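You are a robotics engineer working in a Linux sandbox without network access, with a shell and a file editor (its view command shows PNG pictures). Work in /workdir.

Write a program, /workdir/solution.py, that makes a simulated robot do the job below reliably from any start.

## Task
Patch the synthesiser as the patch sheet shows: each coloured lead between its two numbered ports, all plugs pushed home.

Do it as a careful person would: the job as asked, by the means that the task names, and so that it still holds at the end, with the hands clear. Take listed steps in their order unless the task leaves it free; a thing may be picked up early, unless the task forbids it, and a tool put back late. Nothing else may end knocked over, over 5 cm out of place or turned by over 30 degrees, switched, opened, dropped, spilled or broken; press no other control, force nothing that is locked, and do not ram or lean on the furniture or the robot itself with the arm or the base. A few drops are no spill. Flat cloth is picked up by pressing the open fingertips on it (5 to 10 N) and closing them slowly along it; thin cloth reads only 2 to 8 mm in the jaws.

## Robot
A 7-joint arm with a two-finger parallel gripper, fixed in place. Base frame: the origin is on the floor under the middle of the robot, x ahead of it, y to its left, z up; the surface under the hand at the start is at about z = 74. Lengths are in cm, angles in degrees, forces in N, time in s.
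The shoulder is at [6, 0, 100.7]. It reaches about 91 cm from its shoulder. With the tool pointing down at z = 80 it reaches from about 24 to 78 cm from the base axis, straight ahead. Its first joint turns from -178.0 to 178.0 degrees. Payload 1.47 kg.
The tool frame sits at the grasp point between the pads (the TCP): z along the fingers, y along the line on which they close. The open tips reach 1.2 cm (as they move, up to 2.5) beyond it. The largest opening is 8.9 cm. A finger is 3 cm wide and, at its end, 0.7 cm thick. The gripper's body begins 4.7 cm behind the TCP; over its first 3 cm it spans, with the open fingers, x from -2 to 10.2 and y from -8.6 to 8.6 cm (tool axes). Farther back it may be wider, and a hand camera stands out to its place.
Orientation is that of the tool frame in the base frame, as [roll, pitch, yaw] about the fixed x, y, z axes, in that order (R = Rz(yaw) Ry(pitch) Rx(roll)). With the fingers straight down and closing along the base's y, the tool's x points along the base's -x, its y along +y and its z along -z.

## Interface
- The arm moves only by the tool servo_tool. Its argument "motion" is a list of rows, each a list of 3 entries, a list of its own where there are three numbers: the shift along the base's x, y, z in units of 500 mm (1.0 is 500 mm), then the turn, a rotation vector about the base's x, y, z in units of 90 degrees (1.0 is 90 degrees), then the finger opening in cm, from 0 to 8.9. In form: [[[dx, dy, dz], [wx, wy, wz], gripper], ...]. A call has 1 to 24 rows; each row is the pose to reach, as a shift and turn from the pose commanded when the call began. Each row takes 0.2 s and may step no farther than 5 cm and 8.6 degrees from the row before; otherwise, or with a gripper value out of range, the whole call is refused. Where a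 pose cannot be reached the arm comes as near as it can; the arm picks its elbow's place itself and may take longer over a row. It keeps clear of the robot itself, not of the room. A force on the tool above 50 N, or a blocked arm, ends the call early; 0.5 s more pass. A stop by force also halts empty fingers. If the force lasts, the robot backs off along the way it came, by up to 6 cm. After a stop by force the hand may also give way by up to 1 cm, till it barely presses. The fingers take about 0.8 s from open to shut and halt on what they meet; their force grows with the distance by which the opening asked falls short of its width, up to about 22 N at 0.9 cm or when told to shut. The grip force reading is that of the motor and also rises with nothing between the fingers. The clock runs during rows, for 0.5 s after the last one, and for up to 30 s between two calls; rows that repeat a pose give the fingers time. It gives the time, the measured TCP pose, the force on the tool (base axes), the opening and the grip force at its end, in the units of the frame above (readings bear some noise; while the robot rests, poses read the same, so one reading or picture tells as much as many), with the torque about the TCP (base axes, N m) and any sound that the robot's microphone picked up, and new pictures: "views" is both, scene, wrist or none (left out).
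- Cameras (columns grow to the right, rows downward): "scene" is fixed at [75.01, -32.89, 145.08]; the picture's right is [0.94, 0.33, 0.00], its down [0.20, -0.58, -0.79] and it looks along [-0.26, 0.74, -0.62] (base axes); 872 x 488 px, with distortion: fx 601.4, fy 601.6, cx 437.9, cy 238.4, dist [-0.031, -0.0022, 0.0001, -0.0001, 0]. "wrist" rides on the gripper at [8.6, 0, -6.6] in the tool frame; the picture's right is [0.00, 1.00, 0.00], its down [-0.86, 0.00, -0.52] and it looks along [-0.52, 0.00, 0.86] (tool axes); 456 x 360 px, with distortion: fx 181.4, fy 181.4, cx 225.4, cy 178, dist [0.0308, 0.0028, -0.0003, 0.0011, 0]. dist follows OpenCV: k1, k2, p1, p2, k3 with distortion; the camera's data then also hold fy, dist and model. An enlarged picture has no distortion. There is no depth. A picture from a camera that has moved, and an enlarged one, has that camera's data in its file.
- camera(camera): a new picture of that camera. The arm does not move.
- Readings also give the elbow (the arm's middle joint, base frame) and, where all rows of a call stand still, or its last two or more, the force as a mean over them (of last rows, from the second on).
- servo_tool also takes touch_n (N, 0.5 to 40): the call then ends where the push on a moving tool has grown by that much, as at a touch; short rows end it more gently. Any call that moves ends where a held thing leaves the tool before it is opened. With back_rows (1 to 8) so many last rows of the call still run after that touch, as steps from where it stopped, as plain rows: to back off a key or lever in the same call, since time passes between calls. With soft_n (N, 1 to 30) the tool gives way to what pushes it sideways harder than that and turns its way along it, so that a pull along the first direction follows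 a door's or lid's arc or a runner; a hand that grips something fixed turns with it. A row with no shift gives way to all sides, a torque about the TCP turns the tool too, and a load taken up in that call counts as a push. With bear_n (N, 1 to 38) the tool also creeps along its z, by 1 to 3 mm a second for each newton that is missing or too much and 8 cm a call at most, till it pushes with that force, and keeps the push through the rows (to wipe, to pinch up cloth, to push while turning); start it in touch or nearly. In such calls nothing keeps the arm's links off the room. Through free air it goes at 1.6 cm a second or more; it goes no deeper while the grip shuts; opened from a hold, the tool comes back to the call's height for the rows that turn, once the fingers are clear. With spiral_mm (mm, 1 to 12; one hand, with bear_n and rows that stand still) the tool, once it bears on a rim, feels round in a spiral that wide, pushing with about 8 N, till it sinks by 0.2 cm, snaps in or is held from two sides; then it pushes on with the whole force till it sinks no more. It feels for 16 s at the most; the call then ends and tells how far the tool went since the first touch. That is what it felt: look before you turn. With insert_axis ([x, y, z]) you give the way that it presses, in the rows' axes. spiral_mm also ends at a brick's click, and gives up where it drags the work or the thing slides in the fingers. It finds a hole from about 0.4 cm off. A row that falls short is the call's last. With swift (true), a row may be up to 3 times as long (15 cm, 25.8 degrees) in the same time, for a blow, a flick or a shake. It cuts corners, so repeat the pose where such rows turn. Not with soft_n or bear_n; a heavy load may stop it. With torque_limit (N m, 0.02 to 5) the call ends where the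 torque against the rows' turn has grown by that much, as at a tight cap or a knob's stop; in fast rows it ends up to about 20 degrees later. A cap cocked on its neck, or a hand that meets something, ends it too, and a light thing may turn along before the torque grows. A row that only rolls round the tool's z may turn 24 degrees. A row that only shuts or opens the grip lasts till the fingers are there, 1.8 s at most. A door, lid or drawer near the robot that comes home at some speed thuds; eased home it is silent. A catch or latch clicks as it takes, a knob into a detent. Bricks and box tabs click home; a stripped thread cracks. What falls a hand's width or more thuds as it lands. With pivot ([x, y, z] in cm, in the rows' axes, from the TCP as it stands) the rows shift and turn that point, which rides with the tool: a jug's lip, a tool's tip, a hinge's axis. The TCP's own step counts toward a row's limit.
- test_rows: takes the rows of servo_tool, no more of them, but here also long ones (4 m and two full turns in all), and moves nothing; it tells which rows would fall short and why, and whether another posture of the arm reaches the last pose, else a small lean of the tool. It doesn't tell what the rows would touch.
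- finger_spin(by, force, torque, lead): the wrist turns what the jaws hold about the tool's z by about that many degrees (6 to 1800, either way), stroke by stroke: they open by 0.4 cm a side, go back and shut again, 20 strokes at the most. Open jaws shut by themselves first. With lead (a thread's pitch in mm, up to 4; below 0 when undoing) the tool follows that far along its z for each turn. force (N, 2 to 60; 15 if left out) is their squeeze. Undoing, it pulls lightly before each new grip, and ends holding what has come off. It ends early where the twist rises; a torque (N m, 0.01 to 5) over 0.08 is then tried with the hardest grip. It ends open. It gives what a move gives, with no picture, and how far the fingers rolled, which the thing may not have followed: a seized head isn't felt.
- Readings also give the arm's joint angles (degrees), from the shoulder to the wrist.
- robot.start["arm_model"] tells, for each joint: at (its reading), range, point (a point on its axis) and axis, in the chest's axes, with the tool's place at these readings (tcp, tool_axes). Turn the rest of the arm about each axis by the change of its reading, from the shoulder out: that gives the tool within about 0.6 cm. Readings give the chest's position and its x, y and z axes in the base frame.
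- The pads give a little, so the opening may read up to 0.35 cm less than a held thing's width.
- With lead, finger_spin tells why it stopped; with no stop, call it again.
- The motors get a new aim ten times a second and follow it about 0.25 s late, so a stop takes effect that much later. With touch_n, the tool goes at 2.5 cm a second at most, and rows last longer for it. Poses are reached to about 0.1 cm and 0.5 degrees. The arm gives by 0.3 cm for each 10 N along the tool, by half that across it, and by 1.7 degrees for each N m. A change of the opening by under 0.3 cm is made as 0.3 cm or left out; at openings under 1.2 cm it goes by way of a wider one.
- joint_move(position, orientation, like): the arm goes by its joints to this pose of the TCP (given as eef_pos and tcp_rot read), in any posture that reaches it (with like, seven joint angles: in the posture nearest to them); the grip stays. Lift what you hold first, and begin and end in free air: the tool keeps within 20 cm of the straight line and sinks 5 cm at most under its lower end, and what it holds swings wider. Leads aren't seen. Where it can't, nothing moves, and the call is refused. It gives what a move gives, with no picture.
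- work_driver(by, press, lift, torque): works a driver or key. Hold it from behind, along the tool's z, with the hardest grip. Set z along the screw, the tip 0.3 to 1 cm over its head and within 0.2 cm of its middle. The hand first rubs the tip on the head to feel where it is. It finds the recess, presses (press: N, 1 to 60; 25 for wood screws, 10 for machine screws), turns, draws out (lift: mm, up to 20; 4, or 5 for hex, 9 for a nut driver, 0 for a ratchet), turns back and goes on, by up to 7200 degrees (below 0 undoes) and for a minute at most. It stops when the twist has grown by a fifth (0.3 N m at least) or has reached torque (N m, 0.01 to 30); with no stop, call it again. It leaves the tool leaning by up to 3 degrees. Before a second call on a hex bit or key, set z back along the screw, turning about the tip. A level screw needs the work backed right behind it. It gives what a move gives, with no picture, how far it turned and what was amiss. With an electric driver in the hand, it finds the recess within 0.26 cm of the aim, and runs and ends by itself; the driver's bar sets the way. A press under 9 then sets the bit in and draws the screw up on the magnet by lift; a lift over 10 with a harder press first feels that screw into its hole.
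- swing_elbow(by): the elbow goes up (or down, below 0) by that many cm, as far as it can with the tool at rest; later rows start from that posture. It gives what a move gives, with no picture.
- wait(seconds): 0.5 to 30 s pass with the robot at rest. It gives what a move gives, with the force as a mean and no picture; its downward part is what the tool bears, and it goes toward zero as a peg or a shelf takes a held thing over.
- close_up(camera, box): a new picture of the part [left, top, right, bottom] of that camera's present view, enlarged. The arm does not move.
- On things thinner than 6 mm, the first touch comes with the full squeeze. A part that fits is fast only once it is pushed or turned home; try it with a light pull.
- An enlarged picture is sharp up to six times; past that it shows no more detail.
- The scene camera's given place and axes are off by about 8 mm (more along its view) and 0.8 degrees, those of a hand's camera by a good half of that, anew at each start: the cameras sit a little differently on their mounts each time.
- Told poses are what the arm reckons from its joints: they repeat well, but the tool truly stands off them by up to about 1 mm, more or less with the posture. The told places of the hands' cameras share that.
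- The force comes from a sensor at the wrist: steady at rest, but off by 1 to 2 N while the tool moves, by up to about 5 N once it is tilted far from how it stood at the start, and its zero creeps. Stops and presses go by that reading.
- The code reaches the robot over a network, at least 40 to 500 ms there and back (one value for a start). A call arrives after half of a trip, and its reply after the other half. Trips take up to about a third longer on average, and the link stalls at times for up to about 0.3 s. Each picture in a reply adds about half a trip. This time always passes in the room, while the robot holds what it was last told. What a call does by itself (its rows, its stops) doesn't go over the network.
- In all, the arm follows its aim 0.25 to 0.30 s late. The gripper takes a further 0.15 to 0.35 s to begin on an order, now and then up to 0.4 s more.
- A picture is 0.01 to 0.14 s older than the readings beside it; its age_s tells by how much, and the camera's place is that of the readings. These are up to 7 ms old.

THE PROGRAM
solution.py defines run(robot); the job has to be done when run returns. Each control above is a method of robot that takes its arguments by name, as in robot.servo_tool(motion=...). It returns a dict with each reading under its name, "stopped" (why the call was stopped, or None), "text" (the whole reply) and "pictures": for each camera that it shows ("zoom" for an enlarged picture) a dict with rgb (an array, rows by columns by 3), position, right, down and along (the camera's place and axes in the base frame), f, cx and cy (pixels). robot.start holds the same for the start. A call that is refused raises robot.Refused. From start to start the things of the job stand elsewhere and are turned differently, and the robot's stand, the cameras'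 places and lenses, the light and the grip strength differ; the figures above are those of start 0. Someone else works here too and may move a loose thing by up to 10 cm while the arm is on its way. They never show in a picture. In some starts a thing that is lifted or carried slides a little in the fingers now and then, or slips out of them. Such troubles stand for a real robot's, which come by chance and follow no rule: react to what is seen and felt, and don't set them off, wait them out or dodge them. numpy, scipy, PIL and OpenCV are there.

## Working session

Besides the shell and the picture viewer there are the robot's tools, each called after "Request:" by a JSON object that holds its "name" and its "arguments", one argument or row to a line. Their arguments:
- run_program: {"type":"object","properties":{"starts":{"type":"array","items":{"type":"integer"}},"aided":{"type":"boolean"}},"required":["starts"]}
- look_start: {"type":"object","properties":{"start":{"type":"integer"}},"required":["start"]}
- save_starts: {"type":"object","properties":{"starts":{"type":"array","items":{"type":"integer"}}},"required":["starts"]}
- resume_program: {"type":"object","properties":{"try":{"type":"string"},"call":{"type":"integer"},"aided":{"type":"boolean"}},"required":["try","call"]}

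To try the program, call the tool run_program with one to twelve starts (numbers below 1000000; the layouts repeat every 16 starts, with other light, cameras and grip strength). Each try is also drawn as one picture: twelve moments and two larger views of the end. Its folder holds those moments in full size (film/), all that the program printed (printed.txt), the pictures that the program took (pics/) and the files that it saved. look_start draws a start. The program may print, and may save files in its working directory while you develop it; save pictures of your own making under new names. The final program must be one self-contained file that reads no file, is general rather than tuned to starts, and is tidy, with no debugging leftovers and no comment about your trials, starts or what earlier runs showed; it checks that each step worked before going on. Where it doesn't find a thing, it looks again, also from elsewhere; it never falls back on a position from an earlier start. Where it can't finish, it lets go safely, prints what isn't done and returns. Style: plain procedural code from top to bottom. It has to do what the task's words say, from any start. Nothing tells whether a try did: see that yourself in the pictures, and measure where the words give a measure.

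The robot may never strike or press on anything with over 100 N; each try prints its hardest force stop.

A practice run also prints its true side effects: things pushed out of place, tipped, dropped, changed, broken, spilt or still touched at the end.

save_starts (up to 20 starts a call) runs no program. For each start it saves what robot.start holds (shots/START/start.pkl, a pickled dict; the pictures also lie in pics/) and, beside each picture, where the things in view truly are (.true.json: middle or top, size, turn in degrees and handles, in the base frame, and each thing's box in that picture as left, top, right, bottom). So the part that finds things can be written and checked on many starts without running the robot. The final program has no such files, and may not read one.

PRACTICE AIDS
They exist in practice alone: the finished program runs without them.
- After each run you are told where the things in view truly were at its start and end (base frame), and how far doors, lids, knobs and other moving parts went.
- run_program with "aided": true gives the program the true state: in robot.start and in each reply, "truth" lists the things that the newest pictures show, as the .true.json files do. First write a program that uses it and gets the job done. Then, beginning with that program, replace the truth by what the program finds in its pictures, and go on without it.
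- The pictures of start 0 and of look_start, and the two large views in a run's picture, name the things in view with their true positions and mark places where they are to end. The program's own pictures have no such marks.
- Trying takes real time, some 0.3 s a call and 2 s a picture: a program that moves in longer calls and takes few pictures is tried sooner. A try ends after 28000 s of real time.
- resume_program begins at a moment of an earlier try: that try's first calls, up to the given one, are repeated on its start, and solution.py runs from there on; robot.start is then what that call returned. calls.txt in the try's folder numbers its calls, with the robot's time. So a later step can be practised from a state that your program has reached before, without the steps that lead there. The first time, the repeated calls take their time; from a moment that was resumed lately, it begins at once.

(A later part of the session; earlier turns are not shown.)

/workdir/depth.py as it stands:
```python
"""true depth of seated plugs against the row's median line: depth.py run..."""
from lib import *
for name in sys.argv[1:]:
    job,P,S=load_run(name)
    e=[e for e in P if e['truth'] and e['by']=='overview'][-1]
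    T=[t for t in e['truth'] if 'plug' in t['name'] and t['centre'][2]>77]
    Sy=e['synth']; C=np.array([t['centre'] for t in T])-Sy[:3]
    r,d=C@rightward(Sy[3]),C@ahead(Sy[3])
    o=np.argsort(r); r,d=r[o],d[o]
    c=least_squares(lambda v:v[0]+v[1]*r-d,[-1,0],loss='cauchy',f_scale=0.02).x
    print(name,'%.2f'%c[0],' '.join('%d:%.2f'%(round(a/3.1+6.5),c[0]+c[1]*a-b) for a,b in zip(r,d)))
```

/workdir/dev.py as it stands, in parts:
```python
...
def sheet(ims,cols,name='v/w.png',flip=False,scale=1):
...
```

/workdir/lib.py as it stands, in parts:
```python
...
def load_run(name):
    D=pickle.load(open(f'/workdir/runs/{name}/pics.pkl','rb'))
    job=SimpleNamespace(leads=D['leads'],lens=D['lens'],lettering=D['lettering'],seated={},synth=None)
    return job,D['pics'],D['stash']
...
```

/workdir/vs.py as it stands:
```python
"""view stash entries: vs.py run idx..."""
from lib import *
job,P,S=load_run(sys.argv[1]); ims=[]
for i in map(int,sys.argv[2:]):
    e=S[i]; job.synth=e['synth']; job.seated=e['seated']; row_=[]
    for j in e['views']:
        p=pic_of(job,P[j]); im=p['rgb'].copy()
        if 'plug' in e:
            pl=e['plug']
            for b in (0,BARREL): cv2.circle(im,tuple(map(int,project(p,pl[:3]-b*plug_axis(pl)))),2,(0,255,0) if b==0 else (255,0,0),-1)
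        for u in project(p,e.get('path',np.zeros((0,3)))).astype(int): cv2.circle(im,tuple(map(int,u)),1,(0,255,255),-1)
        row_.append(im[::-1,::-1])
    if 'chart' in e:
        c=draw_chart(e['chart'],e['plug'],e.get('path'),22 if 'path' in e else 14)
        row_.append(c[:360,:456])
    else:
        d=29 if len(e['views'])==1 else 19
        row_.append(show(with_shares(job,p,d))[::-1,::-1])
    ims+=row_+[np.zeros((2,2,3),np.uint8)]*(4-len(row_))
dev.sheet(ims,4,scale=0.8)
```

Request:
{"name": "run_program", "arguments": {
  "starts": [33,18,20,21,22,23,25,27,28,29,30,47],
  "aided": true
}}

```text
start 33: the program ran to its end; ended at 988 s after 659 calls; force stops 0; side effects: none; picture: runs/013_start33/film.png
truly, at the start (base frame, cm): orange synth lead middle [60.9, -1.7, 74.7]; orange synth plug middle [69.5, 4.3, 74.9], turned 135.0 degrees; orange synth plug middle [66.9, 6.9, 74.9], turned 135.0 degrees; white synth lead middle [55.7, 3.4, 74.7]; white synth plug middle [64.3, 9.5, 74.9], turned 135.0 degrees; white synth plug middle [61.7, 12.1, 74.9], turned 135.0 degrees; blue synth lead middle [50.4, 8.7, 74.7]; blue synth plug middle [59.1, 14.7, 74.9], turned 135.0 degrees; blue synth plug middle [56.5, 17.4, 74.9], turned 135.0 degrees; pink synth lead middle [45.2, 14.0, 74.7]; pink synth plug middle [53.8, 20.0, 74.9], turned 135.0 degrees; pink synth plug middle [51.2, 22.6, 74.9], turned 135.0 degrees; purple synth lead middle [40.0, 19.2, 74.7]; purple synth plug middle [48.6, 25.2, 74.9], turned 135.0 degrees; purple synth plug middle [46.0, 27.8, 74.9], turned 135.0 degrees; lead board middle [52.3, 10.6, 74.2], turned 135.0 degrees
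truly, at the end (base frame, cm): orange synth lead middle [51.4, 23.4, 76.2]; orange synth plug middle [53.8, 33.5, 77.6], turned 134.0 degrees; orange synth plug middle [62.3, 24.5, 77.6], turned 133.0 degrees; white synth lead middle [60.0, 12.2, 75.9]; white synth plug middle [68.7, 17.8, 77.6], turned 134.0 degrees; white synth plug middle [66.6, 20.0, 77.6], turned 134.0 degrees; blue synth lead middle [45.9, 28.8, 75.9]; blue synth plug middle [49.5, 38.0, 77.6], turned 134.0 degrees; blue synth plug middle [55.9, 31.3, 77.6], turned 134.0 degrees; pink synth lead middle [55.2, 17.3, 75.9]; pink synth plug middle [64.5, 22.3, 77.6], turned 134.0 degrees; pink synth plug middle [60.2, 26.8, 77.6], turned 134.0 degrees; purple synth lead middle [57.6, 16.0, 76.3]; purple synth plug middle [70.9, 15.6, 77.6], turned 133.0 degrees; purple synth plug middle [58.0, 29.0, 77.6], turned 134.0 degrees; patchable synthesiser middle [65.0, 33.5, 77.9], turned -46.0 degrees
All leads are patched and all plugs are home.

start 18: the program ran to its end; ended at 957 s after 583 calls; force stops 0; side effects: none; picture: runs/013_start18/film.png
truly, at the start (base frame, cm): orange synth lead middle [56.5, 11.4, 74.7]; orange synth plug middle [65.2, 17.3, 74.9], turned 134.0 degrees; orange synth plug middle [62.6, 20.0, 74.9], turned 134.0 degrees; white synth lead middle [51.3, 16.7, 74.7]; white synth plug middle [60.0, 22.6, 74.9], turned 134.0 degrees; white synth plug middle [57.4, 25.3, 74.9], turned 134.0 degrees; blue synth lead middle [46.1, 22.0, 74.7]; blue synth plug middle [54.8, 27.9, 74.9], turned 134.0 degrees; blue synth plug middle [52.2, 30.6, 74.9], turned 134.0 degrees; pink synth lead middle [40.9, 27.3, 74.7]; pink synth plug middle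 [49.7, 33.2, 74.9], turned 134.0 degrees; pink synth plug middle [47.1, 35.9, 74.9], turned 134.0 degrees; purple synth lead middle [35.8, 32.6, 74.7]; purple synth plug middle [44.5, 38.5, 74.9], turned 134.0 degrees; purple synth plug middle [41.9, 41.2, 74.9], turned 134.0 degrees; lead board middle [48.0, 23.9, 74.2], turned 134.0 degrees
truly, at the end (base frame, cm): orange synth lead middle [52.5, 28.6, 76.5]; orange synth plug middle [52.6, 41.0, 77.6], turned 135.0 degrees; orange synth plug middle [61.3, 32.2, 77.6], turned 135.0 degrees; white synth lead middle [57.8, 23.0, 75.9]; white synth plug middle [67.8, 25.6, 77.6], turned 134.0 degrees; white synth plug middle [65.7, 27.8, 77.6], turned 135.0 degrees; blue synth lead middle [45.5, 34.1, 75.8]; blue synth plug middle [54.7, 38.8, 77.6], turned 135.0 degrees; blue synth plug middle [48.2, 45.4, 77.6], turned 135.0 degrees; pink synth lead middle [52.5, 28.3, 75.9]; pink synth plug middle [63.5, 30.0, 77.6], turned 135.0 degrees; pink synth plug middle [59.1, 34.4, 77.6], turned 135.0 degrees; purple synth lead middle [56.6, 24.1, 76.5]; purple synth plug middle [70.0, 23.4, 77.6], turned 135.0 degrees; purple synth plug middle [56.9, 36.6, 77.6], turned 135.0 degrees; patchable synthesiser middle [63.8, 41.2, 77.9], turned -45.0 degrees
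All leads are patched and all plugs are home.

start 20: the program ran to its end; ended at 1002 s after 694 calls; force stops 0; side effects: none; picture: runs/013_start20/film.png
truly, at the start (base frame, cm): orange synth lead middle [53.8, 5.3, 74.7]; orange synth plug middle [62.5, 11.3, 74.9], turned 135.0 degrees; orange synth plug middle [59.9, 14.0, 74.9], turned 135.0 degrees; white synth lead middle [48.6, 10.5, 74.7]; white synth plug middle [57.2, 16.6, 74.9], turned 135.0 degrees; white synth plug middle [54.6, 19.2, 74.9], turned 135.0 degrees; blue synth lead middle [43.3, 15.8, 74.7]; blue synth plug middle [52.0, 21.8, 74.9], turned 135.0 degrees; blue synth plug middle [49.4, 24.4, 74.9], turned 135.0 degrees; pink synth lead middle [38.1, 21.0, 74.7]; pink synth plug middle [46.8, 27.0, 74.9], turned 135.0 degrees; pink synth plug middle [44.2, 29.7, 74.9], turned 135.0 degrees; purple synth lead middle [32.9, 26.3, 74.7]; purple synth plug middle [41.5, 32.3, 74.9], turned 135.0 degrees; purple synth plug middle [38.9, 34.9, 74.9], turned 135.0 degrees
truly, at the end (base frame, cm): orange synth lead middle [43.1, 32.2, 76.1]; orange synth plug middle [54.4, 33.2, 77.6], turned 124.0 degrees; orange synth plug middle [47.4, 43.4, 77.6], turned 124.0 degrees; white synth lead middle [49.6, 22.5, 76.0]; white synth plug middle [59.7, 25.5, 77.6], turned 124.0 degrees; white synth plug middle [57.9, 28.1, 77.6], turned 124.0 degrees; blue synth lead middle [39.2, 39.2, 75.7]; blue synth plug middle [43.9, 48.5, 77.6], turned 125.0 degrees; blue synth plug middle [49.1, 40.8, 77.6], turned 124.0 degrees; pink synth lead middle [46.2, 27.1, 76.0]; pink synth plug middle [56.2, 30.6, 77.6], turned 124.0 degrees; pink synth plug middle [52.7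, 35.7, 77.6], turned 125.0 degrees; purple synth lead middle [48.4, 25.6, 76.4]; purple synth plug middle [61.4, 22.9, 77.6], turned 124.0 degrees; purple synth plug middle [50.9, 38.3, 77.6], turned 125.0 degrees; lead board middle [45.3, 17.7, 74.2], turned 135.0 degrees
All leads are patched and all plugs are home.

start 21: the program ran to its end; ended at 1260 s after 863 calls; force stops 0; side effects: none; picture: runs/013_start21/film.png
truly, at the start (base frame, cm): orange synth lead middle [60.9, -1.7, 74.7]; orange synth plug middle [69.5, 4.3, 74.9], turned 135.0 degrees; orange synth plug middle [66.9, 6.9, 74.9], turned 135.0 degrees; white synth lead middle [55.7, 3.4, 74.7]; white synth plug middle [64.3, 9.5, 74.9], turned 135.0 degrees; white synth plug middle [61.7, 12.1, 74.9], turned 135.0 degrees; blue synth lead middle [50.4, 8.7, 74.7]; blue synth plug middle [59.1, 14.7, 74.9], turned 135.0 degrees; blue synth plug middle [56.5, 17.4, 74.9], turned 135.0 degrees; pink synth lead middle [45.2, 14.0, 74.7]; pink synth plug middle [53.8, 20.0, 74.9], turned 135.0 degrees; pink synth plug middle [51.2, 22.6, 74.9], turned 135.0 degrees; purple synth lead middle [40.0, 19.2, 74.7]; purple synth plug middle [48.6, 25.2, 74.9], turned 135.0 degrees; purple synth plug middle [46.0, 27.8, 74.9], turned 135.0 degrees
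truly, at the end (base frame, cm): orange synth lead middle [52.5, 21.0, 76.4]; orange synth plug middle [53.6, 31.2, 77.6], turned 141.0 degrees; orange synth plug middle [63.1, 23.4, 77.6], turned 140.0 degrees; white synth lead middle [62.0, 11.2, 75.9]; white synth plug middle [70.3, 17.5, 77.6], turned 141.0 degrees; white synth plug middle [67.9, 19.5, 77.6], turned 141.0 degrees; blue synth lead middle [50.0, 23.6, 75.6]; blue synth plug middle [55.9, 29.3, 77.6], turned 141.0 degrees; blue synth plug middle [48.8, 35.2, 77.6], turned 141.0 degrees; pink synth lead middle [56.9, 15.3, 75.9]; pink synth plug middle [65.5, 21.4, 77.6], turned 141.0 degrees; pink synth plug middle [60.7, 25.3, 77.6], turned 141.0 degrees; purple synth lead middle [59.2, 15.2, 76.4]; purple synth plug middle [72.7, 15.5, 77.6], turned 141.0 degrees; purple synth plug middle [58.3, 27.3, 77.6], turned 140.0 degrees; patchable synthesiser middle [64.7, 32.6, 77.9], turned -39.0 degrees
All leads are patched and all plugs are home.

start 22: the program ran to its end; ended at 980 s after 640 calls; force stops 0; side effects: none; picture: runs/013_start22/film.png
truly, at the start (base frame, cm): orange synth lead middle [60.9, 12.4, 74.7]; orange synth plug middle [69.5, 18.4, 74.9], turned 135.0 degrees; orange synth plug middle [66.9, 21.0, 74.9], turned 135.0 degrees; white synth lead middle [55.7, 17.6, 74.7]; white synth plug middle [64.3, 23.7, 74.9], turned 135.0 degrees; white synth plug middle [61.7, 26.3, 74.9], turned 135.0 degrees; blue synth lead middle [50.4, 22.9, 74.7]; blue synth plug middle [59.1, 28.9, 74.9], turned 135.0 degrees; blue synth plug middle [56.5, 31.5, 74.9], turned 135.0 degrees; pink synth lead middle [45.2, 28.1, 74.7]; pink synth plug middle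 [53.8, 34.1, 74.9], turned 135.0 degrees; pink synth plug middle [51.2, 36.7, 74.9], turned 135.0 degrees; purple synth lead middle [40.0, 33.3, 74.7]; purple synth plug middle [48.6, 39.4, 74.9], turned 135.0 degrees; purple synth plug middle [46.0, 42.0, 74.9], turned 135.0 degrees; lead board middle [52.3, 24.7, 74.2], turned 135.0 degrees
truly, at the end (base frame, cm): orange synth lead middle [52.9, 36.8, 76.2]; orange synth plug middle [56.0, 46.8, 77.6], turned 129.0 degrees; orange synth plug middle [63.8, 37.2, 77.6], turned 129.0 degrees; white synth lead middle [60.6, 24.9, 76.0]; white synth plug middle [69.7, 30.0, 77.6], turned 129.0 degrees; white synth plug middle [67.7, 32.4, 77.6], turned 129.0 degrees; blue synth lead middle [48.4, 41.7, 75.9]; blue synth plug middle [52.1, 51.6, 77.6], turned 129.0 degrees; blue synth plug middle [57.9, 44.4, 77.6], turned 129.0 degrees; pink synth lead middle [55.9, 30.8, 75.8]; pink synth plug middle [65.8, 34.8, 77.6], turned 129.0 degrees; pink synth plug middle [61.9, 39.6, 77.6], turned 129.0 degrees; purple synth lead middle [60.7, 29.9, 76.9]; purple synth plug middle [59.9, 42.0, 77.6], turned 130.0 degrees; purple synth plug middle [71.6, 27.6, 77.6], turned 129.0 degrees; patchable synthesiser middle [67.2, 45.9, 77.9], turned -51.0 degrees
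All leads are patched and all plugs are home.

start 23: the program ran to its end; ended at 1228 s after 758 calls; force stops 0; side effects: none; picture: runs/013_start23/film.png
truly, at the start (base frame, cm): orange synth lead middle [60.9, -1.7, 74.7]; orange synth plug middle [69.5, 4.3, 74.9], turned 135.0 degrees; orange synth plug middle [66.9, 6.9, 74.9], turned 135.0 degrees; white synth lead middle [55.7, 3.4, 74.7]; white synth plug middle [64.3, 9.5, 74.9], turned 135.0 degrees; white synth plug middle [61.7, 12.1, 74.9], turned 135.0 degrees; blue synth lead middle [50.4, 8.7, 74.7]; blue synth plug middle [59.1, 14.7, 74.9], turned 135.0 degrees; blue synth plug middle [56.5, 17.4, 74.9], turned 135.0 degrees; pink synth lead middle [45.2, 14.0, 74.7]; pink synth plug middle [53.8, 20.0, 74.9], turned 135.0 degrees; pink synth plug middle [51.2, 22.6, 74.9], turned 135.0 degrees; purple synth lead middle [40.0, 19.2, 74.7]; purple synth plug middle [48.6, 25.2, 74.9], turned 135.0 degrees; purple synth plug middle [46.0, 27.8, 74.9], turned 135.0 degrees; lead board middle [52.3, 10.6, 74.2], turned 135.0 degrees
truly, at the end (base frame, cm): orange synth lead middle [56.2, 27.3, 76.2]; orange synth plug middle [58.0, 37.1, 77.6], turned 138.0 degrees; orange synth plug middle [67.1, 28.7, 77.6], turned 137.0 degrees; white synth lead middle [65.4, 16.3, 75.9]; white synth plug middle [73.9, 22.4, 77.6], turned 137.0 degrees; white synth plug middle [71.6, 24.5, 77.6], turned 137.0 degrees; blue synth lead middle [50.9, 31.4, 75.9]; blue synth plug middle [53.4, 41.3, 77.6], turned 137.0 degrees; blue synth plug middle [60.2, 35.0, 77.6], turned 137.0 degrees; pink synth lead middle [60.1, 21.3, 75.9]; pink synth plug middle [69.3, 26.6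, 77.6], turned 137.0 degrees; pink synth plug middle [64.8, 30.8, 77.6], turned 137.0 degrees; purple synth lead middle [62.9, 19.9, 76.4]; purple synth plug middle [76.2, 20.3, 77.6], turned 137.0 degrees; purple synth plug middle [62.5, 32.9, 77.6], turned 137.0 degrees; patchable synthesiser middle [69.2, 37.8, 77.9], turned -43.0 degrees
All leads are patched and all plugs are home.

start 25: the program ran to its end; ended at 1130 s after 786 calls; force stops 0; side effects: none; picture: runs/013_start25/film.png
truly, at the start (base frame, cm): orange synth lead middle [60.9, 5.3, 74.7]; orange synth plug middle [69.5, 11.3, 74.9], turned 135.0 degrees; orange synth plug middle [66.9, 14.0, 74.9], turned 135.0 degrees; white synth lead middle [55.7, 10.5, 74.7]; white synth plug middle [64.3, 16.6, 74.9], turned 135.0 degrees; white synth plug middle [61.7, 19.2, 74.9], turned 135.0 degrees; blue synth lead middle [50.4, 15.8, 74.7]; blue synth plug middle [59.1, 21.8, 74.9], turned 135.0 degrees; blue synth plug middle [56.5, 24.4, 74.9], turned 135.0 degrees; pink synth lead middle [45.2, 21.0, 74.7]; pink synth plug middle [53.8, 27.0, 74.9], turned 135.0 degrees; pink synth plug middle [51.2, 29.7, 74.9], turned 135.0 degrees; purple synth lead middle [40.0, 26.3, 74.7]; purple synth plug middle [48.6, 32.3, 74.9], turned 135.0 degrees; purple synth plug middle [46.0, 34.9, 74.9], turned 135.0 degrees; lead board middle [52.3, 17.7, 74.2], turned 135.0 degrees
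truly, at the end (base frame, cm): orange synth lead middle [54.2, 30.2, 76.3]; orange synth plug middle [53.7, 40.0, 77.6], turned 151.0 degrees; orange synth plug middle [64.5, 34.0, 77.6], turned 151.0 degrees; white synth lead middle [66.7, 21.1, 75.9]; white synth plug middle [72.7, 29.5, 77.6], turned 151.0 degrees; white synth plug middle [70.0, 31.0, 77.6], turned 151.0 degrees; blue synth lead middle [49.8, 31.3, 75.8]; blue synth plug middle [56.4, 38.5, 77.6], turned 151.0 degrees; blue synth plug middle [48.3, 43.0, 77.6], turned 151.0 degrees; pink synth lead middle [59.7, 25.1, 75.9]; pink synth plug middle [67.3, 32.5, 77.6], turned 151.0 degrees; pink synth plug middle [61.8, 35.5, 77.6], turned 151.0 degrees; purple synth lead middle [62.1, 25.2, 76.4]; purple synth plug middle [75.4, 28.0, 77.6], turned 151.0 degrees; purple synth plug middle [59.1, 37.0, 77.6], turned 151.0 degrees; patchable synthesiser middle [64.4, 43.4, 77.9], turned -29.0 degrees
All leads are patched and all plugs are home.

start 27: the program ran to its end; ended at 1137 s after 806 calls; force stops 0; side effects: none; picture: runs/013_start27/film.png
truly, at the start (base frame, cm): orange synth lead middle [60.9, -1.7, 74.7]; orange synth plug middle [69.5, 4.3, 74.9], turned 135.0 degrees; orange synth plug middle [66.9, 6.9, 74.9], turned 135.0 degrees; white synth lead middle [55.7, 3.4, 74.7]; white synth plug middle [64.3, 9.5, 74.9], turned 135.0 degrees; white synth plug middle [61.7, 12.1, 74.9], turned 135.0 degrees; blue synth lead middle [50.4, 8.7, 74.7]; blue synth plug middle [59.1, 14.7, 74.9], turned 135.0 degrees; blue synth plug middle [56.5, 17.4, 74.9], turned 135.0 degrees; pink synth lead middle [45.2, 14.0, 74.7]; pink synth plug middle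 [53.8, 20.0, 74.9], turned 135.0 degrees; pink synth plug middle [51.2, 22.6, 74.9], turned 135.0 degrees; purple synth lead middle [40.0, 19.2, 74.7]; purple synth plug middle [48.6, 25.2, 74.9], turned 135.0 degrees; purple synth plug middle [46.0, 27.8, 74.9], turned 135.0 degrees; lead board middle [52.3, 10.6, 74.2], turned 135.0 degrees
truly, at the end (base frame, cm): orange synth lead middle [52.7, 26.3, 77.1]; orange synth plug middle [57.8, 35.9, 77.6], turned 117.0 degrees; orange synth plug middle [63.5, 24.9, 77.6], turned 117.0 degrees; white synth lead middle [57.6, 15.4, 76.9]; white synth plug middle [67.7, 16.6, 77.6], turned 117.0 degrees; white synth plug middle [66.3, 19.3, 77.6], turned 117.0 degrees; blue synth lead middle [49.1, 32.9, 75.9]; blue synth plug middle [55.0, 41.4, 77.6], turned 117.0 degrees; blue synth plug middle [59.2, 33.1, 77.6], turned 117.0 degrees; pink synth lead middle [54.4, 20.2, 75.9]; pink synth plug middle [64.9, 22.1, 77.6], turned 117.0 degrees; pink synth plug middle [62.1, 27.6, 77.6], turned 117.0 degrees; purple synth lead middle [56.5, 18.0, 77.8]; purple synth plug middle [69.1, 13.8, 77.6], turned 117.0 degrees; purple synth plug middle [60.6, 30.4, 77.6], turned 117.0 degrees; lead board middle [52.3, 10.6, 74.2], turned 135.0 degrees
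All leads are patched and all plugs are home.

start 28: the program ran to its end; ended at 1048 s after 697 calls; force stops 0; side effects: none; picture: runs/013_start28/film.png
truly, at the start (base frame, cm): orange synth lead middle [61.7, 5.7, 74.7]; orange synth plug middle [70.3, 11.7, 74.9], turned 135.0 degrees; orange synth plug middle [67.7, 14.3, 74.9], turned 135.0 degrees; white synth lead middle [56.4, 10.9, 74.7]; white synth plug middle [65.1, 16.9, 74.9], turned 135.0 degrees; white synth plug middle [62.5, 19.6, 74.9], turned 135.0 degrees; blue synth lead middle [51.2, 16.2, 74.7]; blue synth plug middle [59.9, 22.2, 74.9], turned 135.0 degrees; blue synth plug middle [57.3, 24.8, 74.9], turned 135.0 degrees; pink synth lead middle [46.0, 21.5, 74.7]; pink synth plug middle [54.7, 27.4, 74.9], turned 135.0 degrees; pink synth plug middle [52.1, 30.1, 74.9], turned 135.0 degrees; purple synth lead middle [40.8, 26.7, 74.7]; purple synth plug middle [49.5, 32.7, 74.9], turned 135.0 degrees; purple synth plug middle [46.9, 35.3, 74.9], turned 135.0 degrees; lead board middle [53.1, 18.1, 74.2], turned 135.0 degrees
truly, at the end (base frame, cm): orange synth lead middle [51.0, 30.1, 76.2]; orange synth plug middle [53.3, 40.3, 77.6], turned 135.0 degrees; orange synth plug middle [61.8, 31.4, 77.6], turned 134.0 degrees; white synth lead middle [59.7, 18.8, 75.9]; white synth plug middle [68.3, 24.6, 77.6], turned 134.0 degrees; white synth plug middle [66.1, 26.9, 77.6], turned 134.0 degrees; blue synth lead middle [45.8, 35.1, 76.0]; blue synth plug middle [49.0, 44.8, 77.6], turned 134.0 degrees; blue synth plug middle [55.4, 38.1, 77.6], turned 134.0 degrees; pink synth lead middle [54.7, 24.0, 75.9]; pink synth plug middle [64.0,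 29.1, 77.6], turned 134.0 degrees; pink synth plug middle [59.7, 33.6, 77.6], turned 134.0 degrees; purple synth lead middle [57.2, 22.8, 76.3]; purple synth plug middle [70.4, 22.4, 77.6], turned 134.0 degrees; purple synth plug middle [57.5, 35.8, 77.6], turned 134.0 degrees; lead board middle [53.1, 18.1, 74.2], turned 135.0 degrees
All leads are patched and all plugs are home.

start 29: the program ran to its end; ended at 1307 s after 773 calls; force stops 0; side effects: none; picture: runs/013_start29/film.png
truly, at the start (base frame, cm): orange synth lead middle [58.5, 2.5, 74.7]; orange synth plug middle [67.0, 8.6, 74.9], turned 136.0 degrees; orange synth plug middle [64.4, 11.1, 74.9], turned 136.0 degrees; white synth lead middle [53.1, 7.6, 74.7]; white synth plug middle [61.7, 13.7, 74.9], turned 136.0 degrees; white synth plug middle [59.1, 16.3, 74.9], turned 136.0 degrees; blue synth lead middle [47.8, 12.8, 74.7]; blue synth plug middle [56.4, 18.9, 74.9], turned 136.0 degrees; blue synth plug middle [53.8, 21.5, 74.9], turned 136.0 degrees; pink synth lead middle [42.5, 18.0, 74.7]; pink synth plug middle [51.1, 24.1, 74.9], turned 136.0 degrees; pink synth plug middle [48.5, 26.7, 74.9], turned 136.0 degrees; purple synth lead middle [37.3, 23.1, 74.7]; purple synth plug middle [45.8, 29.3, 74.9], turned 136.0 degrees; purple synth plug middle [43.2, 31.8, 74.9], turned 136.0 degrees; lead board middle [49.7, 14.7, 74.2], turned 136.0 degrees
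truly, at the end (base frame, cm): orange synth lead middle [49.9, 26.2, 76.1]; orange synth plug middle [50.8, 36.3, 77.6], turned 142.0 degrees; orange synth plug middle [60.5, 28.6, 77.6], turned 141.0 degrees; white synth lead middle [59.5, 16.4, 75.9]; white synth plug middle [67.7, 22.8, 77.6], turned 141.0 degrees; white synth plug middle [65.3, 24.7, 77.6], turned 141.0 degrees; blue synth lead middle [43.9, 30.4, 75.8]; blue synth plug middle [45.9, 40.2, 77.6], turned 142.0 degrees; blue synth plug middle [53.2, 34.4, 77.6], turned 141.0 degrees; pink synth lead middle [54.3, 20.5, 75.9]; pink synth plug middle [62.9, 26.7, 77.6], turned 141.0 degrees; pink synth plug middle [58.1, 30.5, 77.6], turned 141.0 degrees; purple synth lead middle [56.8, 19.7, 76.4]; purple synth plug middle [70.2, 20.9, 77.6], turned 141.0 degrees; purple synth plug middle [55.6, 32.5, 77.6], turned 141.0 degrees; patchable synthesiser middle [61.9, 37.8, 77.9], turned -39.0 degrees
All leads are patched and all plugs are home.

start 30: the program ran to its end; ended at 1647 s after 898 calls; force stops 0; side effects: none; picture: runs/013_start30/film.png
truly, at the start (base frame, cm): orange synth lead middle [60.9, 5.3, 74.7]; orange synth plug middle [69.5, 11.3, 74.9], turned 135.0 degrees; orange synth plug middle [66.9, 14.0, 74.9], turned 135.0 degrees; white synth lead middle [55.7, 10.5, 74.7]; white synth plug middle [64.3, 16.6, 74.9], turned 135.0 degrees; white synth plug middle [61.7, 19.2, 74.9], turned 135.0 degrees; blue synth lead middle [50.4, 15.8, 74.7]; blue synth plug middle [59.1, 21.8, 74.9], turned 135.0 degrees; blue synth plug middle [56.5, 24.4, 74.9], turned 135.0 degrees; pink synth lead middle [45.2, 21.0, 74.7]; pink synth plug middle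 [53.8, 27.0, 74.9], turned 135.0 degrees; pink synth plug middle [51.2, 29.7, 74.9], turned 135.0 degrees; purple synth lead middle [40.0, 26.3, 74.7]; purple synth plug middle [48.6, 32.3, 74.9], turned 135.0 degrees; purple synth plug middle [46.0, 34.9, 74.9], turned 135.0 degrees; lead board middle [52.3, 17.7, 74.2], turned 135.0 degrees
truly, at the end (base frame, cm): orange synth lead middle [57.4, 20.7, 76.4]; orange synth plug middle [58.9, 32.8, 77.6], turned 128.0 degrees; orange synth plug middle [66.5, 23.0, 77.6], turned 127.0 degrees; white synth lead middle [61.8, 14.4, 75.9]; white synth plug middle [72.1, 15.6, 77.6], turned 127.0 degrees; white synth plug middle [70.2, 18.1, 77.6], turned 127.0 degrees; blue synth lead middle [51.3, 26.6, 76.1]; blue synth plug middle [60.8, 30.4, 77.6], turned 128.0 degrees; blue synth plug middle [55.1, 37.7, 77.6], turned 128.0 degrees; pink synth lead middle [58.6, 16.7, 75.6]; pink synth plug middle [68.3, 20.5, 77.6], turned 127.0 degrees; pink synth plug middle [64.6, 25.4, 77.6], turned 127.0 degrees; purple synth lead middle [52.4, 15.3, 75.0]; purple synth plug middle [47.2, 19.7, 75.0], turned -155.0 degrees; purple synth plug middle [45.3, 25.4, 75.0], turned -140.0 degrees; patchable synthesiser middle [68.2, 34.1, 77.9], turned -52.0 degrees
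Not done. Ports without their plug: [6, 12]; plugs not seen to be home: [].

start 47: the program ran to its end; ended at 1260 s after 864 calls; force stops 0; side effects: none; picture: runs/013_start47/film.png
truly, at the start (base frame, cm): orange synth lead middle [33.5, 32.3, 74.7]; orange synth plug middle [43.9, 30.8, 74.9], turned 92.0 degrees; orange synth plug middle [43.7, 34.4, 74.9], turned 92.0 degrees; white synth lead middle [33.2, 39.6, 74.7]; white synth plug middle [43.6, 38.2, 74.9], turned 92.0 degrees; white synth plug middle [43.5, 41.8, 74.9], turned 92.0 degrees; blue synth lead middle [33.0, 47.1, 74.7]; blue synth plug middle [43.4, 45.5, 74.9], turned 92.0 degrees; blue synth plug middle [43.3, 49.2, 74.9], turned 92.0 degrees; pink synth lead middle [32.7, 54.5, 74.7]; pink synth plug middle [43.1, 52.9, 74.9], turned 92.0 degrees; pink synth plug middle [43.0, 56.6, 74.9], turned 92.0 degrees; purple synth lead middle [32.5, 61.9, 74.7]; purple synth plug middle [42.9, 60.3, 74.9], turned 92.0 degrees; purple synth plug middle [42.8, 64.0, 74.9], turned 92.0 degrees; lead board middle [35.6, 47.1, 74.2], turned 92.0 degrees
truly, at the end (base frame, cm): orange synth lead middle [40.8, 52.1, 76.5]; orange synth plug middle [49.2, 45.4, 77.6], turned 93.0 degrees; orange synth plug middle [48.6, 57.8, 77.6], turned -86.0 degrees; white synth lead middle [39.6, 38.9, 75.9]; white synth plug middle [49.7, 36.1, 77.6], turned 93.0 degrees; white synth plug middle [49.5, 39.2, 77.6], turned 93.0 degrees; blue synth lead middle [40.5, 55.4, 76.1]; blue synth plug middle [48.7, 54.7, 77.6], turned 93.0 degrees; blue synth plug middle [48.3, 63.9, 77.6], turned 94.0 degrees; pink synth lead middle [39.1, 46.0, 75.8]; pink synth plug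 middle [49.4, 42.3, 77.6], turned 93.0 degrees; pink synth plug middle [49.1, 48.5, 77.6], turned 93.0 degrees; purple synth lead middle [37.6, 56.5, 75.3]; purple synth plug middle [48.9, 51.6, 77.6], turned 92.0 degrees; purple synth plug middle [45.0, 65.8, 74.9], turned 124.0 degrees; patchable synthesiser middle [57.1, 50.4, 77.9], turned -87.0 degrees
Not done. Ports without their plug: [12]; plugs not seen to be home: [].
```

```bash
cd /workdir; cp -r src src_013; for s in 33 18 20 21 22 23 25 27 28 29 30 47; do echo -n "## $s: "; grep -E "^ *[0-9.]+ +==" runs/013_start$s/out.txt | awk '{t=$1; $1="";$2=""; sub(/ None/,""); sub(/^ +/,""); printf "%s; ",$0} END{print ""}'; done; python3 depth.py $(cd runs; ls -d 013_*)
```

```text
## 33: blue 5; blue 2; pink 9; pink 7; white 10; white 11; purple 12; purple 6 no clean grip; purple 6 drawn clear; purple 6; orange 8; orange 4; 
## 18: white 11; white 10; pink 9; pink 7; blue 2; blue 5; orange 8; orange 4; purple 12; purple 6; 
## 20: blue 5; blue 2; pink 9; pink 7; white 10; white 11; purple 12; purple 6; press 6 0.11; orange 4; orange 8; press 6 0.13; 
## 21: blue 2; blue 5; white 10; white 11 no clean grip; white 11 drawn clear; white 11 no clean grip; white 11 drawn clear; white 11; pink 9; pink 7; purple 12; press 12 0.12; purple 6 drawn clear; purple 6 drawn clear; purple 6; orange 8; orange 4; press 6 0.18; 
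## 22: blue 5; blue 2; pink 9; pink 7; white 10; white 11; purple 12 no clean grip; purple 12 drawn clear; orange 8; orange 4; purple 6; purple 12; 
## 23: blue 5; blue 2; pink 9; pink 7; white 10; white 11 no clean grip; white 11 drawn clear; white 11; purple 12; orange 8; orange 4; purple 12; press 12 0.21; purple 6; 
## 25: blue 2; blue 5; white 11; white 10; white 10; pink 9; pink 7; purple 12; press 12 0.27; purple 6 no clean grip; purple 6 no clean grip; purple 6 drawn clear; purple 6; press 6 0.11; orange 8; orange 4; 
## 27: blue 5; blue 2; pink 9; pink 7 no clean grip; pink 7; white 10; white 11 no clean grip; white 11; purple 12; purple 6 no clean grip; purple 6 drawn clear; purple 6; press 6 0.17; orange 8; orange 4; press 4 0.31; press 6 0.11; 
## 28: blue 5; blue 2; pink 9; pink 7 no clean grip; pink 7; white 10; white 11 no clean grip; white 11; purple 12; purple 6 no clean grip; purple 6 drawn clear; purple 6; orange 8; orange 4; 
## 29: blue 5; blue 2; pink 9; pink 7; white 10; white 11 no clean grip; white 11 drawn clear; white 11 no clean grip; white 11 drawn clear; white 11; purple 12 no clean grip; purple 12 drawn clear; orange 8; orange 4; purple 12; purple 6; 
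## 30: white 11; white 10 no clean grip; white 10; pink 9; pink 7; blue 2; blue 5; orange 8; orange 4; purple 12 port not seen; purple 6 no clean grip; purple 12 drawn clear; purple 12 no way to take it; purple 12 no way to take it; purple 12 no way to take it; purple 12 no clean grip; purple 12 drawn clear; purple 12 no clean grip; purple 12 drawn clear; 
## 47: blue 2 port not seen; blue 2; blue 5; white 11; white 10; pink 9; pink 7; orange 8; orange 4 no clean grip; orange 4 drawn clear; orange 4; purple 6; purple 12 no clean grip; purple 12 drawn clear; purple 12 no clean grip; purple 12 drawn clear; purple 12 no clean grip; purple 12 drawn clear; purple 12 no clean grip; purple 12 drawn clear; purple 12 no clean grip; 
013_start18 -1.09 2:0.00 4:-0.03 5:0.03 6:0.02 7:0.00 8:-0.01 9:-0.03 10:-0.04 11:0.02 12:0.00
013_start20 -0.29 2:-0.00 4:0.00 5:0.07 6:0.00 7:-0.01 8:0.00 9:-0.01 10:0.01 11:-0.01 12:0.06
013_start21 0.20 2:-0.05 4:-0.00 5:0.00 6:0.03 7:0.05 8:-0.01 9:0.02 10:-0.04 11:-0.02 12:0.00
013_start22 -1.29 2:-0.00 4:0.00 5:0.04 6:0.00 7:-0.04 8:0.00 9:-0.03 10:0.01 11:-0.03 12:0.01
013_start23 -1.19 2:-0.00 4:-0.03 5:0.02 6:0.01 7:-0.01 8:-0.02 9:0.03 10:0.02 11:0.00 12:-0.01
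013_start25 -0.97 2:-0.02 4:-0.00 5:0.00 6:0.01 7:0.02 8:0.02 9:-0.02 10:-0.01 11:-0.00 12:0.00
013_start27 -0.35 2:-0.01 4:0.01 5:0.04 6:0.02 7:-0.04 8:-0.05 9:-0.02 10:0.01 11:-0.01 12:0.02
013_start28 -1.00 2:-0.00 4:-0.00 5:-0.00 6:0.07 7:-0.00 8:0.00 9:-0.00 10:0.00 11:-0.00 12:-0.00
013_start29 -1.06 2:-0.00 4:0.00 5:-0.00 6:-0.01 7:0.00 8:-0.00 9:-0.01 10:0.07 11:0.06 12:-0.01
013_start30 -1.04 2:0.03 4:0.00 5:-0.04 7:-0.01 8:-0.06 9:0.04 10:-0.00 11:0.01
013_start33 -0.98 2:0.01 4:-0.01 5:-0.01 6:0.05 7:-0.03 8:0.03 9:-0.05 10:0.01 11:0.00 12:-0.08
013_start47 -1.02 2:-0.01 4:-0.00 5:0.06 6:0.01 7:-0.03 8:0.02 9:-0.02 10:0.04 11:-0.01
```

```bash
cd /workdir && awk '$1>=860' runs/013_start30/out.txt | grep -E "^ *[0-9.]+ +(==|close|way|depth|width|nose|haul|refit|pinch|relay|stash|track|refused|order)" | cut -c1-250 | sed -E 's/\[\[.*\]\] //' | head -100
```

```text
 862.1 order [purple] {'purple': 2}
 872.8 close purple 12 | t -17.5 s 8.8 z 74.97 h 7 p 1 err [-0.02, 0.08, -0.04, -0.03, 90.0] | t -13.8 s 8.4 z 74.99 h 7 p 1 err [-0.0, 0.11, -0.02, -0.12, 90.0]
 872.8    stash 9 grasp [73 74 75]
 872.8 way 1.28 1.28
 900.4 depth 0.45 entry [-0.71, 0.71, -0.0]
 903.0 width 1.07
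 903.0 nose [-1.87, 0.0, 2.23] 0.08 0.79 -0.06
 906.2 haul True 0.51
 909.1 haul True 0.24
 922.9 haul True 0.85
 925.0 haul True 0.66
 926.3 nose [-1.87, 0.0, 2.23] 0.10 2.13 -0.06
 926.3 refit None
 951.3 == purple 12 port not seen
 954.0 track [-0.02, 0.02, -0.06] 0.98
 954.0 order [purple] {'purple': 1}
 965.0 close purple 6 | t -11.4 s 14.5 z 75.47 h -104 p 2 err [1.35, 0.08, 0.53, 2.18, 90.0]
 965.0    stash 10 grasp [79 80 81]
 965.0 way 0.00 2.38
1006.9 depth -0.21 entry [0.0, -0.0, 0.0]
1010.3 == purple 6 no clean grip
1025.7 track [-0.01, -0.01, -0.08] 0.98
1025.7 order [purple] {'purple': 2}
1036.6 close purple 12 | t -11.4 s 14.8 z 75.26 h -95 p -1 err [1.45, 0.1, 0.27, 4.28, 90.0] | t -13.7 s 11.9 z 75.30 h 32 p 3 err [-0.67, 0.02, 0.14, -6.62, 81.0] | t -11.8 s 
1036.6    stash 11 grasp [83 84 85]
1036.6 way 0.02 1.46
1056.8    stash 12 pull [86 87 88]
1056.8 pinch 11 [50.76, 20.23, 75.54] shift [4.63, -5.32, 0.0]
1073.3 depth 0.74 entry [0.0, 0.0, 0.0]
1075.6 width 0.30
1077.1 haul True 0.20
1081.0 haul True 3.23
1084.7 == purple 12 drawn clear
1089.5 track [0.01, 0.03, 0.01] 0.98
1089.5 order [purple] {'purple': 2}
1110.0 close purple 12 | t -7.1 s 15.8 z 75.45 h -122 p 4 err [1.31, 0.01, 0.27, -4.84, 81.0] | t -8.7 s 15.4 z 75.23 h -87 p -0 err [-0.66, 0.93, 0.14, 31.05, 81.0] | t -5.5 s
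1110.0    stash 13 grasp [90 91 92]
1110.0 way 0.61 3.51
1148.3 relay -25.00
1164.2 depth -0.24 entry [0.25, 0.02, -0.0]
1178.3    stash 14 pull [93 94 95]
1178.3 == purple 12 no way to take it
1193.0 track [-0.01, -0.01, -0.01] 0.99
1193.0 order [purple] {'purple': 2}
1203.8 close purple 12 | t -7.1 s 15.7 z 75.14 h -121 p -1 err [1.27, -0.0, 0.06, -3.33, 81.0]
1203.8    stash 15 grasp [97 98 99]
1203.8 way 2.02 4.46
1230.5 relay -25.00
1249.5 depth -0.40 entry [0.25, 0.03, -0.0]
1263.8    stash 16 pull [100 101 102]
1263.8 == purple 12 no way to take it
1278.6 track [0.02, 0.0, 0.08] 0.98
1278.6 order [purple] {'purple': 2}
1289.5 close purple 12 | t -7.2 s 15.8 z 75.20 h -122 p -1 err [1.27, 0.01, 0.11, -3.83, 81.0]
1289.5    stash 17 grasp [104 105 106]
1289.5 way 1.84 4.43
1315.9 relay -25.00
1335.4 depth -0.23 entry [0.25, 0.03, -0.0]
1349.6    stash 18 pull [107 108 109]
1349.6 == purple 12 no way to take it
1364.4 track [-0.0, 0.02, -0.09] 0.99
1364.4 order [purple] {'purple': 2}
1375.0 close purple 12 | t -9.9 s 14.1 z 75.17 h 59 p -4 err [-0.38, -0.02, 0.14, -3.66, 81.0]
1375.0    stash 19 grasp [111 112 113]
1375.0 way 2.27 4.34
1401.9 depth -0.10 entry [0.25, 0.03, 0.0]
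1405.2 == purple 12 no clean grip
1414.1 track [-0.01, -0.04, 0.09] 0.98
1414.1 order [purple] {'purple': 2}
1424.8 close purple 12 | t -7.4 s 15.7 z 75.27 h -123 p 1 err [1.18, 0.07, 0.15, -4.02, 81.0] | t -8.4 s 15.4 z 75.16 h -81 p -6 err [-0.39, 1.04, 0.18, 38.0, 81.0] | t -2.5 s 
1424.8    stash 20 grasp [115 116 117]
1424.8 way 0.07 1.06
1446.0    stash 21 pull [118 119 120]
1446.0 pinch 7 [46.23, 24.99, 75.98] shift [-2.8, 4.25, 0.0]
1464.0 depth 0.38 entry [0.19, 0.17, -0.0]
1466.3 width 0.00
1470.2 == purple 12 drawn clear
1480.6 track [0.01, 0.02, -0.05] 0.98
1480.6 order [purple] {'purple': 2}
1495.6 close purple 12 | t -10.1 s 14.1 z 75.12 h 55 p -4 err [-0.26, 0.01, 0.1, -2.56, 84.0] | t -12.5 s 16.3 z 75.01 h 92 p -3 err [-0.1, -0.05, 0.07, -0.11, 90.0]
1495.6    stash 22 grasp [122 123 124]
1495.6 way 1.62 4.03
1523.3 depth -0.13 entry [0.25, 0.01, 0.0]
1526.5 == purple 12 no clean grip
1535.6 track [-0.03, 0.01, 0.03] 0.98
1535.6 order [purple] {'purple': 2}
1550.5 close purple 12 | t -10.1 s 14.1 z 75.11 h 54 p -4 err [-0.23, -0.02, 0.09, -2.86, 83.0] | t -12.5 s 16.3 z 74.98 h 92 p -3 err [-0.14, 0.02, 0.05, 0.11, 90.0]
1550.5    stash 23 grasp [126 127 128]
1550.5 way 1.62 4.05
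1572.8    stash 24 pull [129 130 131]
1572.8 pinch 12 [51.11, 19.11, 75.91] shift [3.9, -5.56, 0.0]
1590.3 depth 0.69 entry [0.0, 0.0, 0.0]
1592.5 width 0.33
1593.9 haul True 0.49
1597.7 haul True 0.14
1601.4 == purple 12 drawn clear
1612.3 track [0.04, -0.02, 0.01] 0.98
1619.1 track [-0.01, 0.01, -0.01] 0.98
```

```bash
cd /workdir && tac runs/013_start47/out.txt | sed '/== purple 6/q' | tac | grep -E "^ *[0-9.]+ +(==|close|way|depth|width|nose|haul|refit|pinch|relay|stash|refused)" | sed -E 's/\[\[.*\]\] //' | cut -c1-200 | head -70
```

```text
1001.4 == purple 6 None
1014.5 close purple 12 | t -15.9 s 4.1 z 75.03 h 24 p -0 err [0.03, -0.05, 0.03, 1.01, 90.0]
1014.5    stash 13 grasp [93 94]
1014.5 way 5.08 5.20
1025.7 == purple 12 no clean grip
1035.9 close purple 12 | t -15.9 s 4.2 z 74.94 h 24 p 0 err [0.08, -0.09, -0.07, 0.92, 90.0]
1035.9    stash 14 grasp [96 97]
1035.9 way 4.95 5.02
1047.8    stash 15 pull [98 99 100]
1047.8 pinch 4 [40.13, 63.24, 74.91] shift [-3.28, -1.71, 0.0]
1053.1 == purple 12 drawn clear
1062.8 close purple 12 | t -15.9 s 4.2 z 75.00 h 24 p -0 err [0.05, -0.06, 0.01, 1.08, 90.0]
1062.8    stash 16 grasp [102 103]
1062.8 way 5.11 5.20
1072.1 == purple 12 no clean grip
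1082.0 close purple 12 | t -15.9 s 4.2 z 74.99 h 24 p -1 err [0.03, -0.07, 0.01, 1.14, 90.0]
1082.0    stash 17 grasp [105 106]
1082.0 way 4.93 5.02
1092.4    stash 18 pull [107 108 109]
1092.4 pinch 4 [40.1, 63.27, 74.78] shift [-3.29, -1.64, 0.0]
1097.9 == purple 12 drawn clear
1107.8 close purple 12 | t -15.8 s 4.2 z 75.02 h 24 p 0 err [0.01, -0.05, 0.01, 0.75, 90.0]
1107.8    stash 19 grasp [111 112]
1107.8 way 5.06 5.20
1116.7 == purple 12 no clean grip
1126.5 close purple 12 | t -15.9 s 4.2 z 74.93 h 24 p 1 err [0.08, -0.1, -0.09, 0.57, 90.0]
1126.5    stash 20 grasp [114 115]
1126.5 way 4.93 5.04
1138.2    stash 21 pull [116 117 118]
1138.2 pinch 4 [40.14, 63.28, 74.6] shift [-3.27, -1.68, 0.0]
1143.8 == purple 12 drawn clear
1153.5 close purple 12 | t -15.9 s 4.2 z 75.04 h 25 p -1 err [-0.01, -0.06, 0.06, 1.45, 90.0]
1153.5    stash 22 grasp [120 121]
1153.5 way 4.88 5.04
1171.0 depth 0.58 entry [-0.23, 0.44, -0.0]
1173.0 width 1.09
1173.0 nose [-1.85, 0.0, 2.51] -0.12 0.06 0.00
1176.8 == purple 12 no clean grip
1186.8 close purple 12 | t -16.5 s 3.2 z 74.95 h 31 p 1 err [0.07, -0.02, 0.03, -0.24, 90.0]
1186.8    stash 23 grasp [124 125]
1186.8 way 0.36 0.36
1199.0    stash 24 pull [126 127 128]
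1199.0 pinch 5 [40.9, 63.08, 74.72] shift [-3.48, -2.33, 0.0]
1206.7 == purple 12 drawn clear
1220.0 close purple 12 | t -16.5 s 3.3 z 74.98 h 31 p 1 err [0.04, -0.01, 0.06, -0.29, 90.0]
1220.0    stash 25 grasp [130 131]
1220.0 way 0.34 0.34
1231.7 == purple 12 no clean grip
```

```bash
cd /workdir && awk '$1>=1014 && $1<=1054' runs/013_start47/out.txt | cut -c1-330 | grep -v "reach would" | head -30; python3 vs.py 013_start30 9 10 11 19; cp v/w.png v/w1.png; python3 - <<'E'
import sys; sys.path.insert(0,'/workdir')
from lib import *
ims=[]
for name,clocks in (('013_start30',[926.3,954.0,1619.1]),('013_start47',[1173.0,])):
    job,P,S=load_run(name)
    for c in clocks:
        e=[e for e in P if abs(e['clock']-c)<0.11][-1]
        ims.append(e['pic']['rgb'][::-1,::-1].copy()); print(name,c,e['by'])
H=[e for e in P if e['by']=='held_view']
ims.append(H[1]['pic']['rgb'][::-1,::-1]); ims+= [P[i]['pic']['rgb'][::-1,::-1] for i in (92,93,94)]
dev.sheet(ims,4,scale=0.85)
E
```

```text
1014.5    . #633 [48.04, 59.61, 86.6] [179.9, 4.0, -139.9] [0.3, 0.7, -0.5] 8.89 j [50 64 16 36 -16 77 -160]
1014.5    pic 94 close_looks
1014.5 close purple 12 [[0.99 0.96] [0.75 0.96] [0.64 0.61] [0.63 0.60]] | t -15.9 s 4.1 z 75.03 h 24 p -0 err [0.03, -0.05, 0.03, 1.01, 90.0]
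1014.5    stash 13 grasp [93 94]
1014.5 way 5.08 5.20
1022.7    . #637 [43.28, 64.54, 86.38] [179.9, 7.6, -151.7] [0.2, 0.5, -0.6] 0.00 j [59 71 10 24 -14 79 -145] out of reach, approached as far as the arm can: row 3 (row 3: the arm is stretched; short by 0.9 cm and 1.0 degrees)
1022.7 grip 0.00 86.38 [-0.64, 0.0, 11.55] 8.02
1025.7    . #638 [43.18, 64.62, 86.5] [179.8, 7.7, -151.7] [0.3, 0.7, -1.1] 2.07 j [59 71 10 23 -14 79 -145]
1025.7 == purple 12 no clean grip
1028.4    . #640 [36.04, 49.39, 97.49] [-179.9, 10.0, -177.1] [0.4, 0.6, -0.9] 8.85 j [46 17 19 96 -16 64 -113]
1028.4    pic 95 overview
1028.4 track [0.02, 0.0, -0.06] 0.93
1033.3    . #646 [39.81, 61.33, 86.47] [-179.9, 4.0, -140.0] [0.6, 0.6, -0.8] 8.85 j [49 53 23 59 -22 68 -149]
1033.3    pic 96 close_looks
1035.9    . #650 [47.91, 59.5, 86.49] [179.9, 4.0, -139.8] [0.5, 0.9, -0.4] 8.85 j [48 64 22 38 -21 77 -159]
1035.9    pic 97 close_looks
1035.9 close purple 12 [[0.99 0.97] [0.69 0.95] [0.65 0.64] [0.64 0.45]] | t -15.9 s 4.2 z 74.94 h 24 p 0 err [0.08, -0.09, -0.07, 0.92, 90.0]
1035.9    stash 14 grasp [96 97]
1035.9 way 4.95 5.02
1042.9    . #654 [32.62, 66.74, 86.6] [180.0, 4.0, -137.2] [0.3, 0.8, -0.6] 8.89 j [59 60 23 46 -23 74 -146]
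1042.9    pic 98 close_looks
1045.3    . #657 [34.77, 58.5, 86.48] [179.9, 4.0, -137.2] [0.8, 0.5, -0.9] 8.85 j [47 41 24 80 -20 59 -148]
1045.3    pic 99 close_looks
1047.8    . #660 [45.07, 59.14, 86.51] [180.0, 3.9, -137.2] [0.6, 0.8, -0.8] 8.85 j [46 55 22 54 -20 70 -158]
1047.8    pic 100 close_looks
1047.8    stash 15 pull [98 99 100]
1047.8 pinch 4 [40.13, 63.24, 74.91] shift [-3.28, -1.71, 0.0]
1051.1    . #663 [40.4, 63.11, 86.42] [-179.9, 0.7, -151.4] [0.5, 0.3, -0.5] 0.00 j [59 70 13 26 -13 85 -144] out of reach, approached as far as the arm can: row 3 (row 3: the arm is stretched; short by 0.8 cm and 2.0 degrees)
1053.1    . #664 [40.4, 63.11, 86.42] [-179.9, 0.7, -151.4] [0.6, 0.4, -0.6] 1.40 j [58 69 13 26 -13 85 -144]
1053.1 == purple 12 drawn clear
013_start30 926.3 held_view
013_start30 954.0 overview
013_start30 1619.1 overview
013_start47 1173.0 held_view
```

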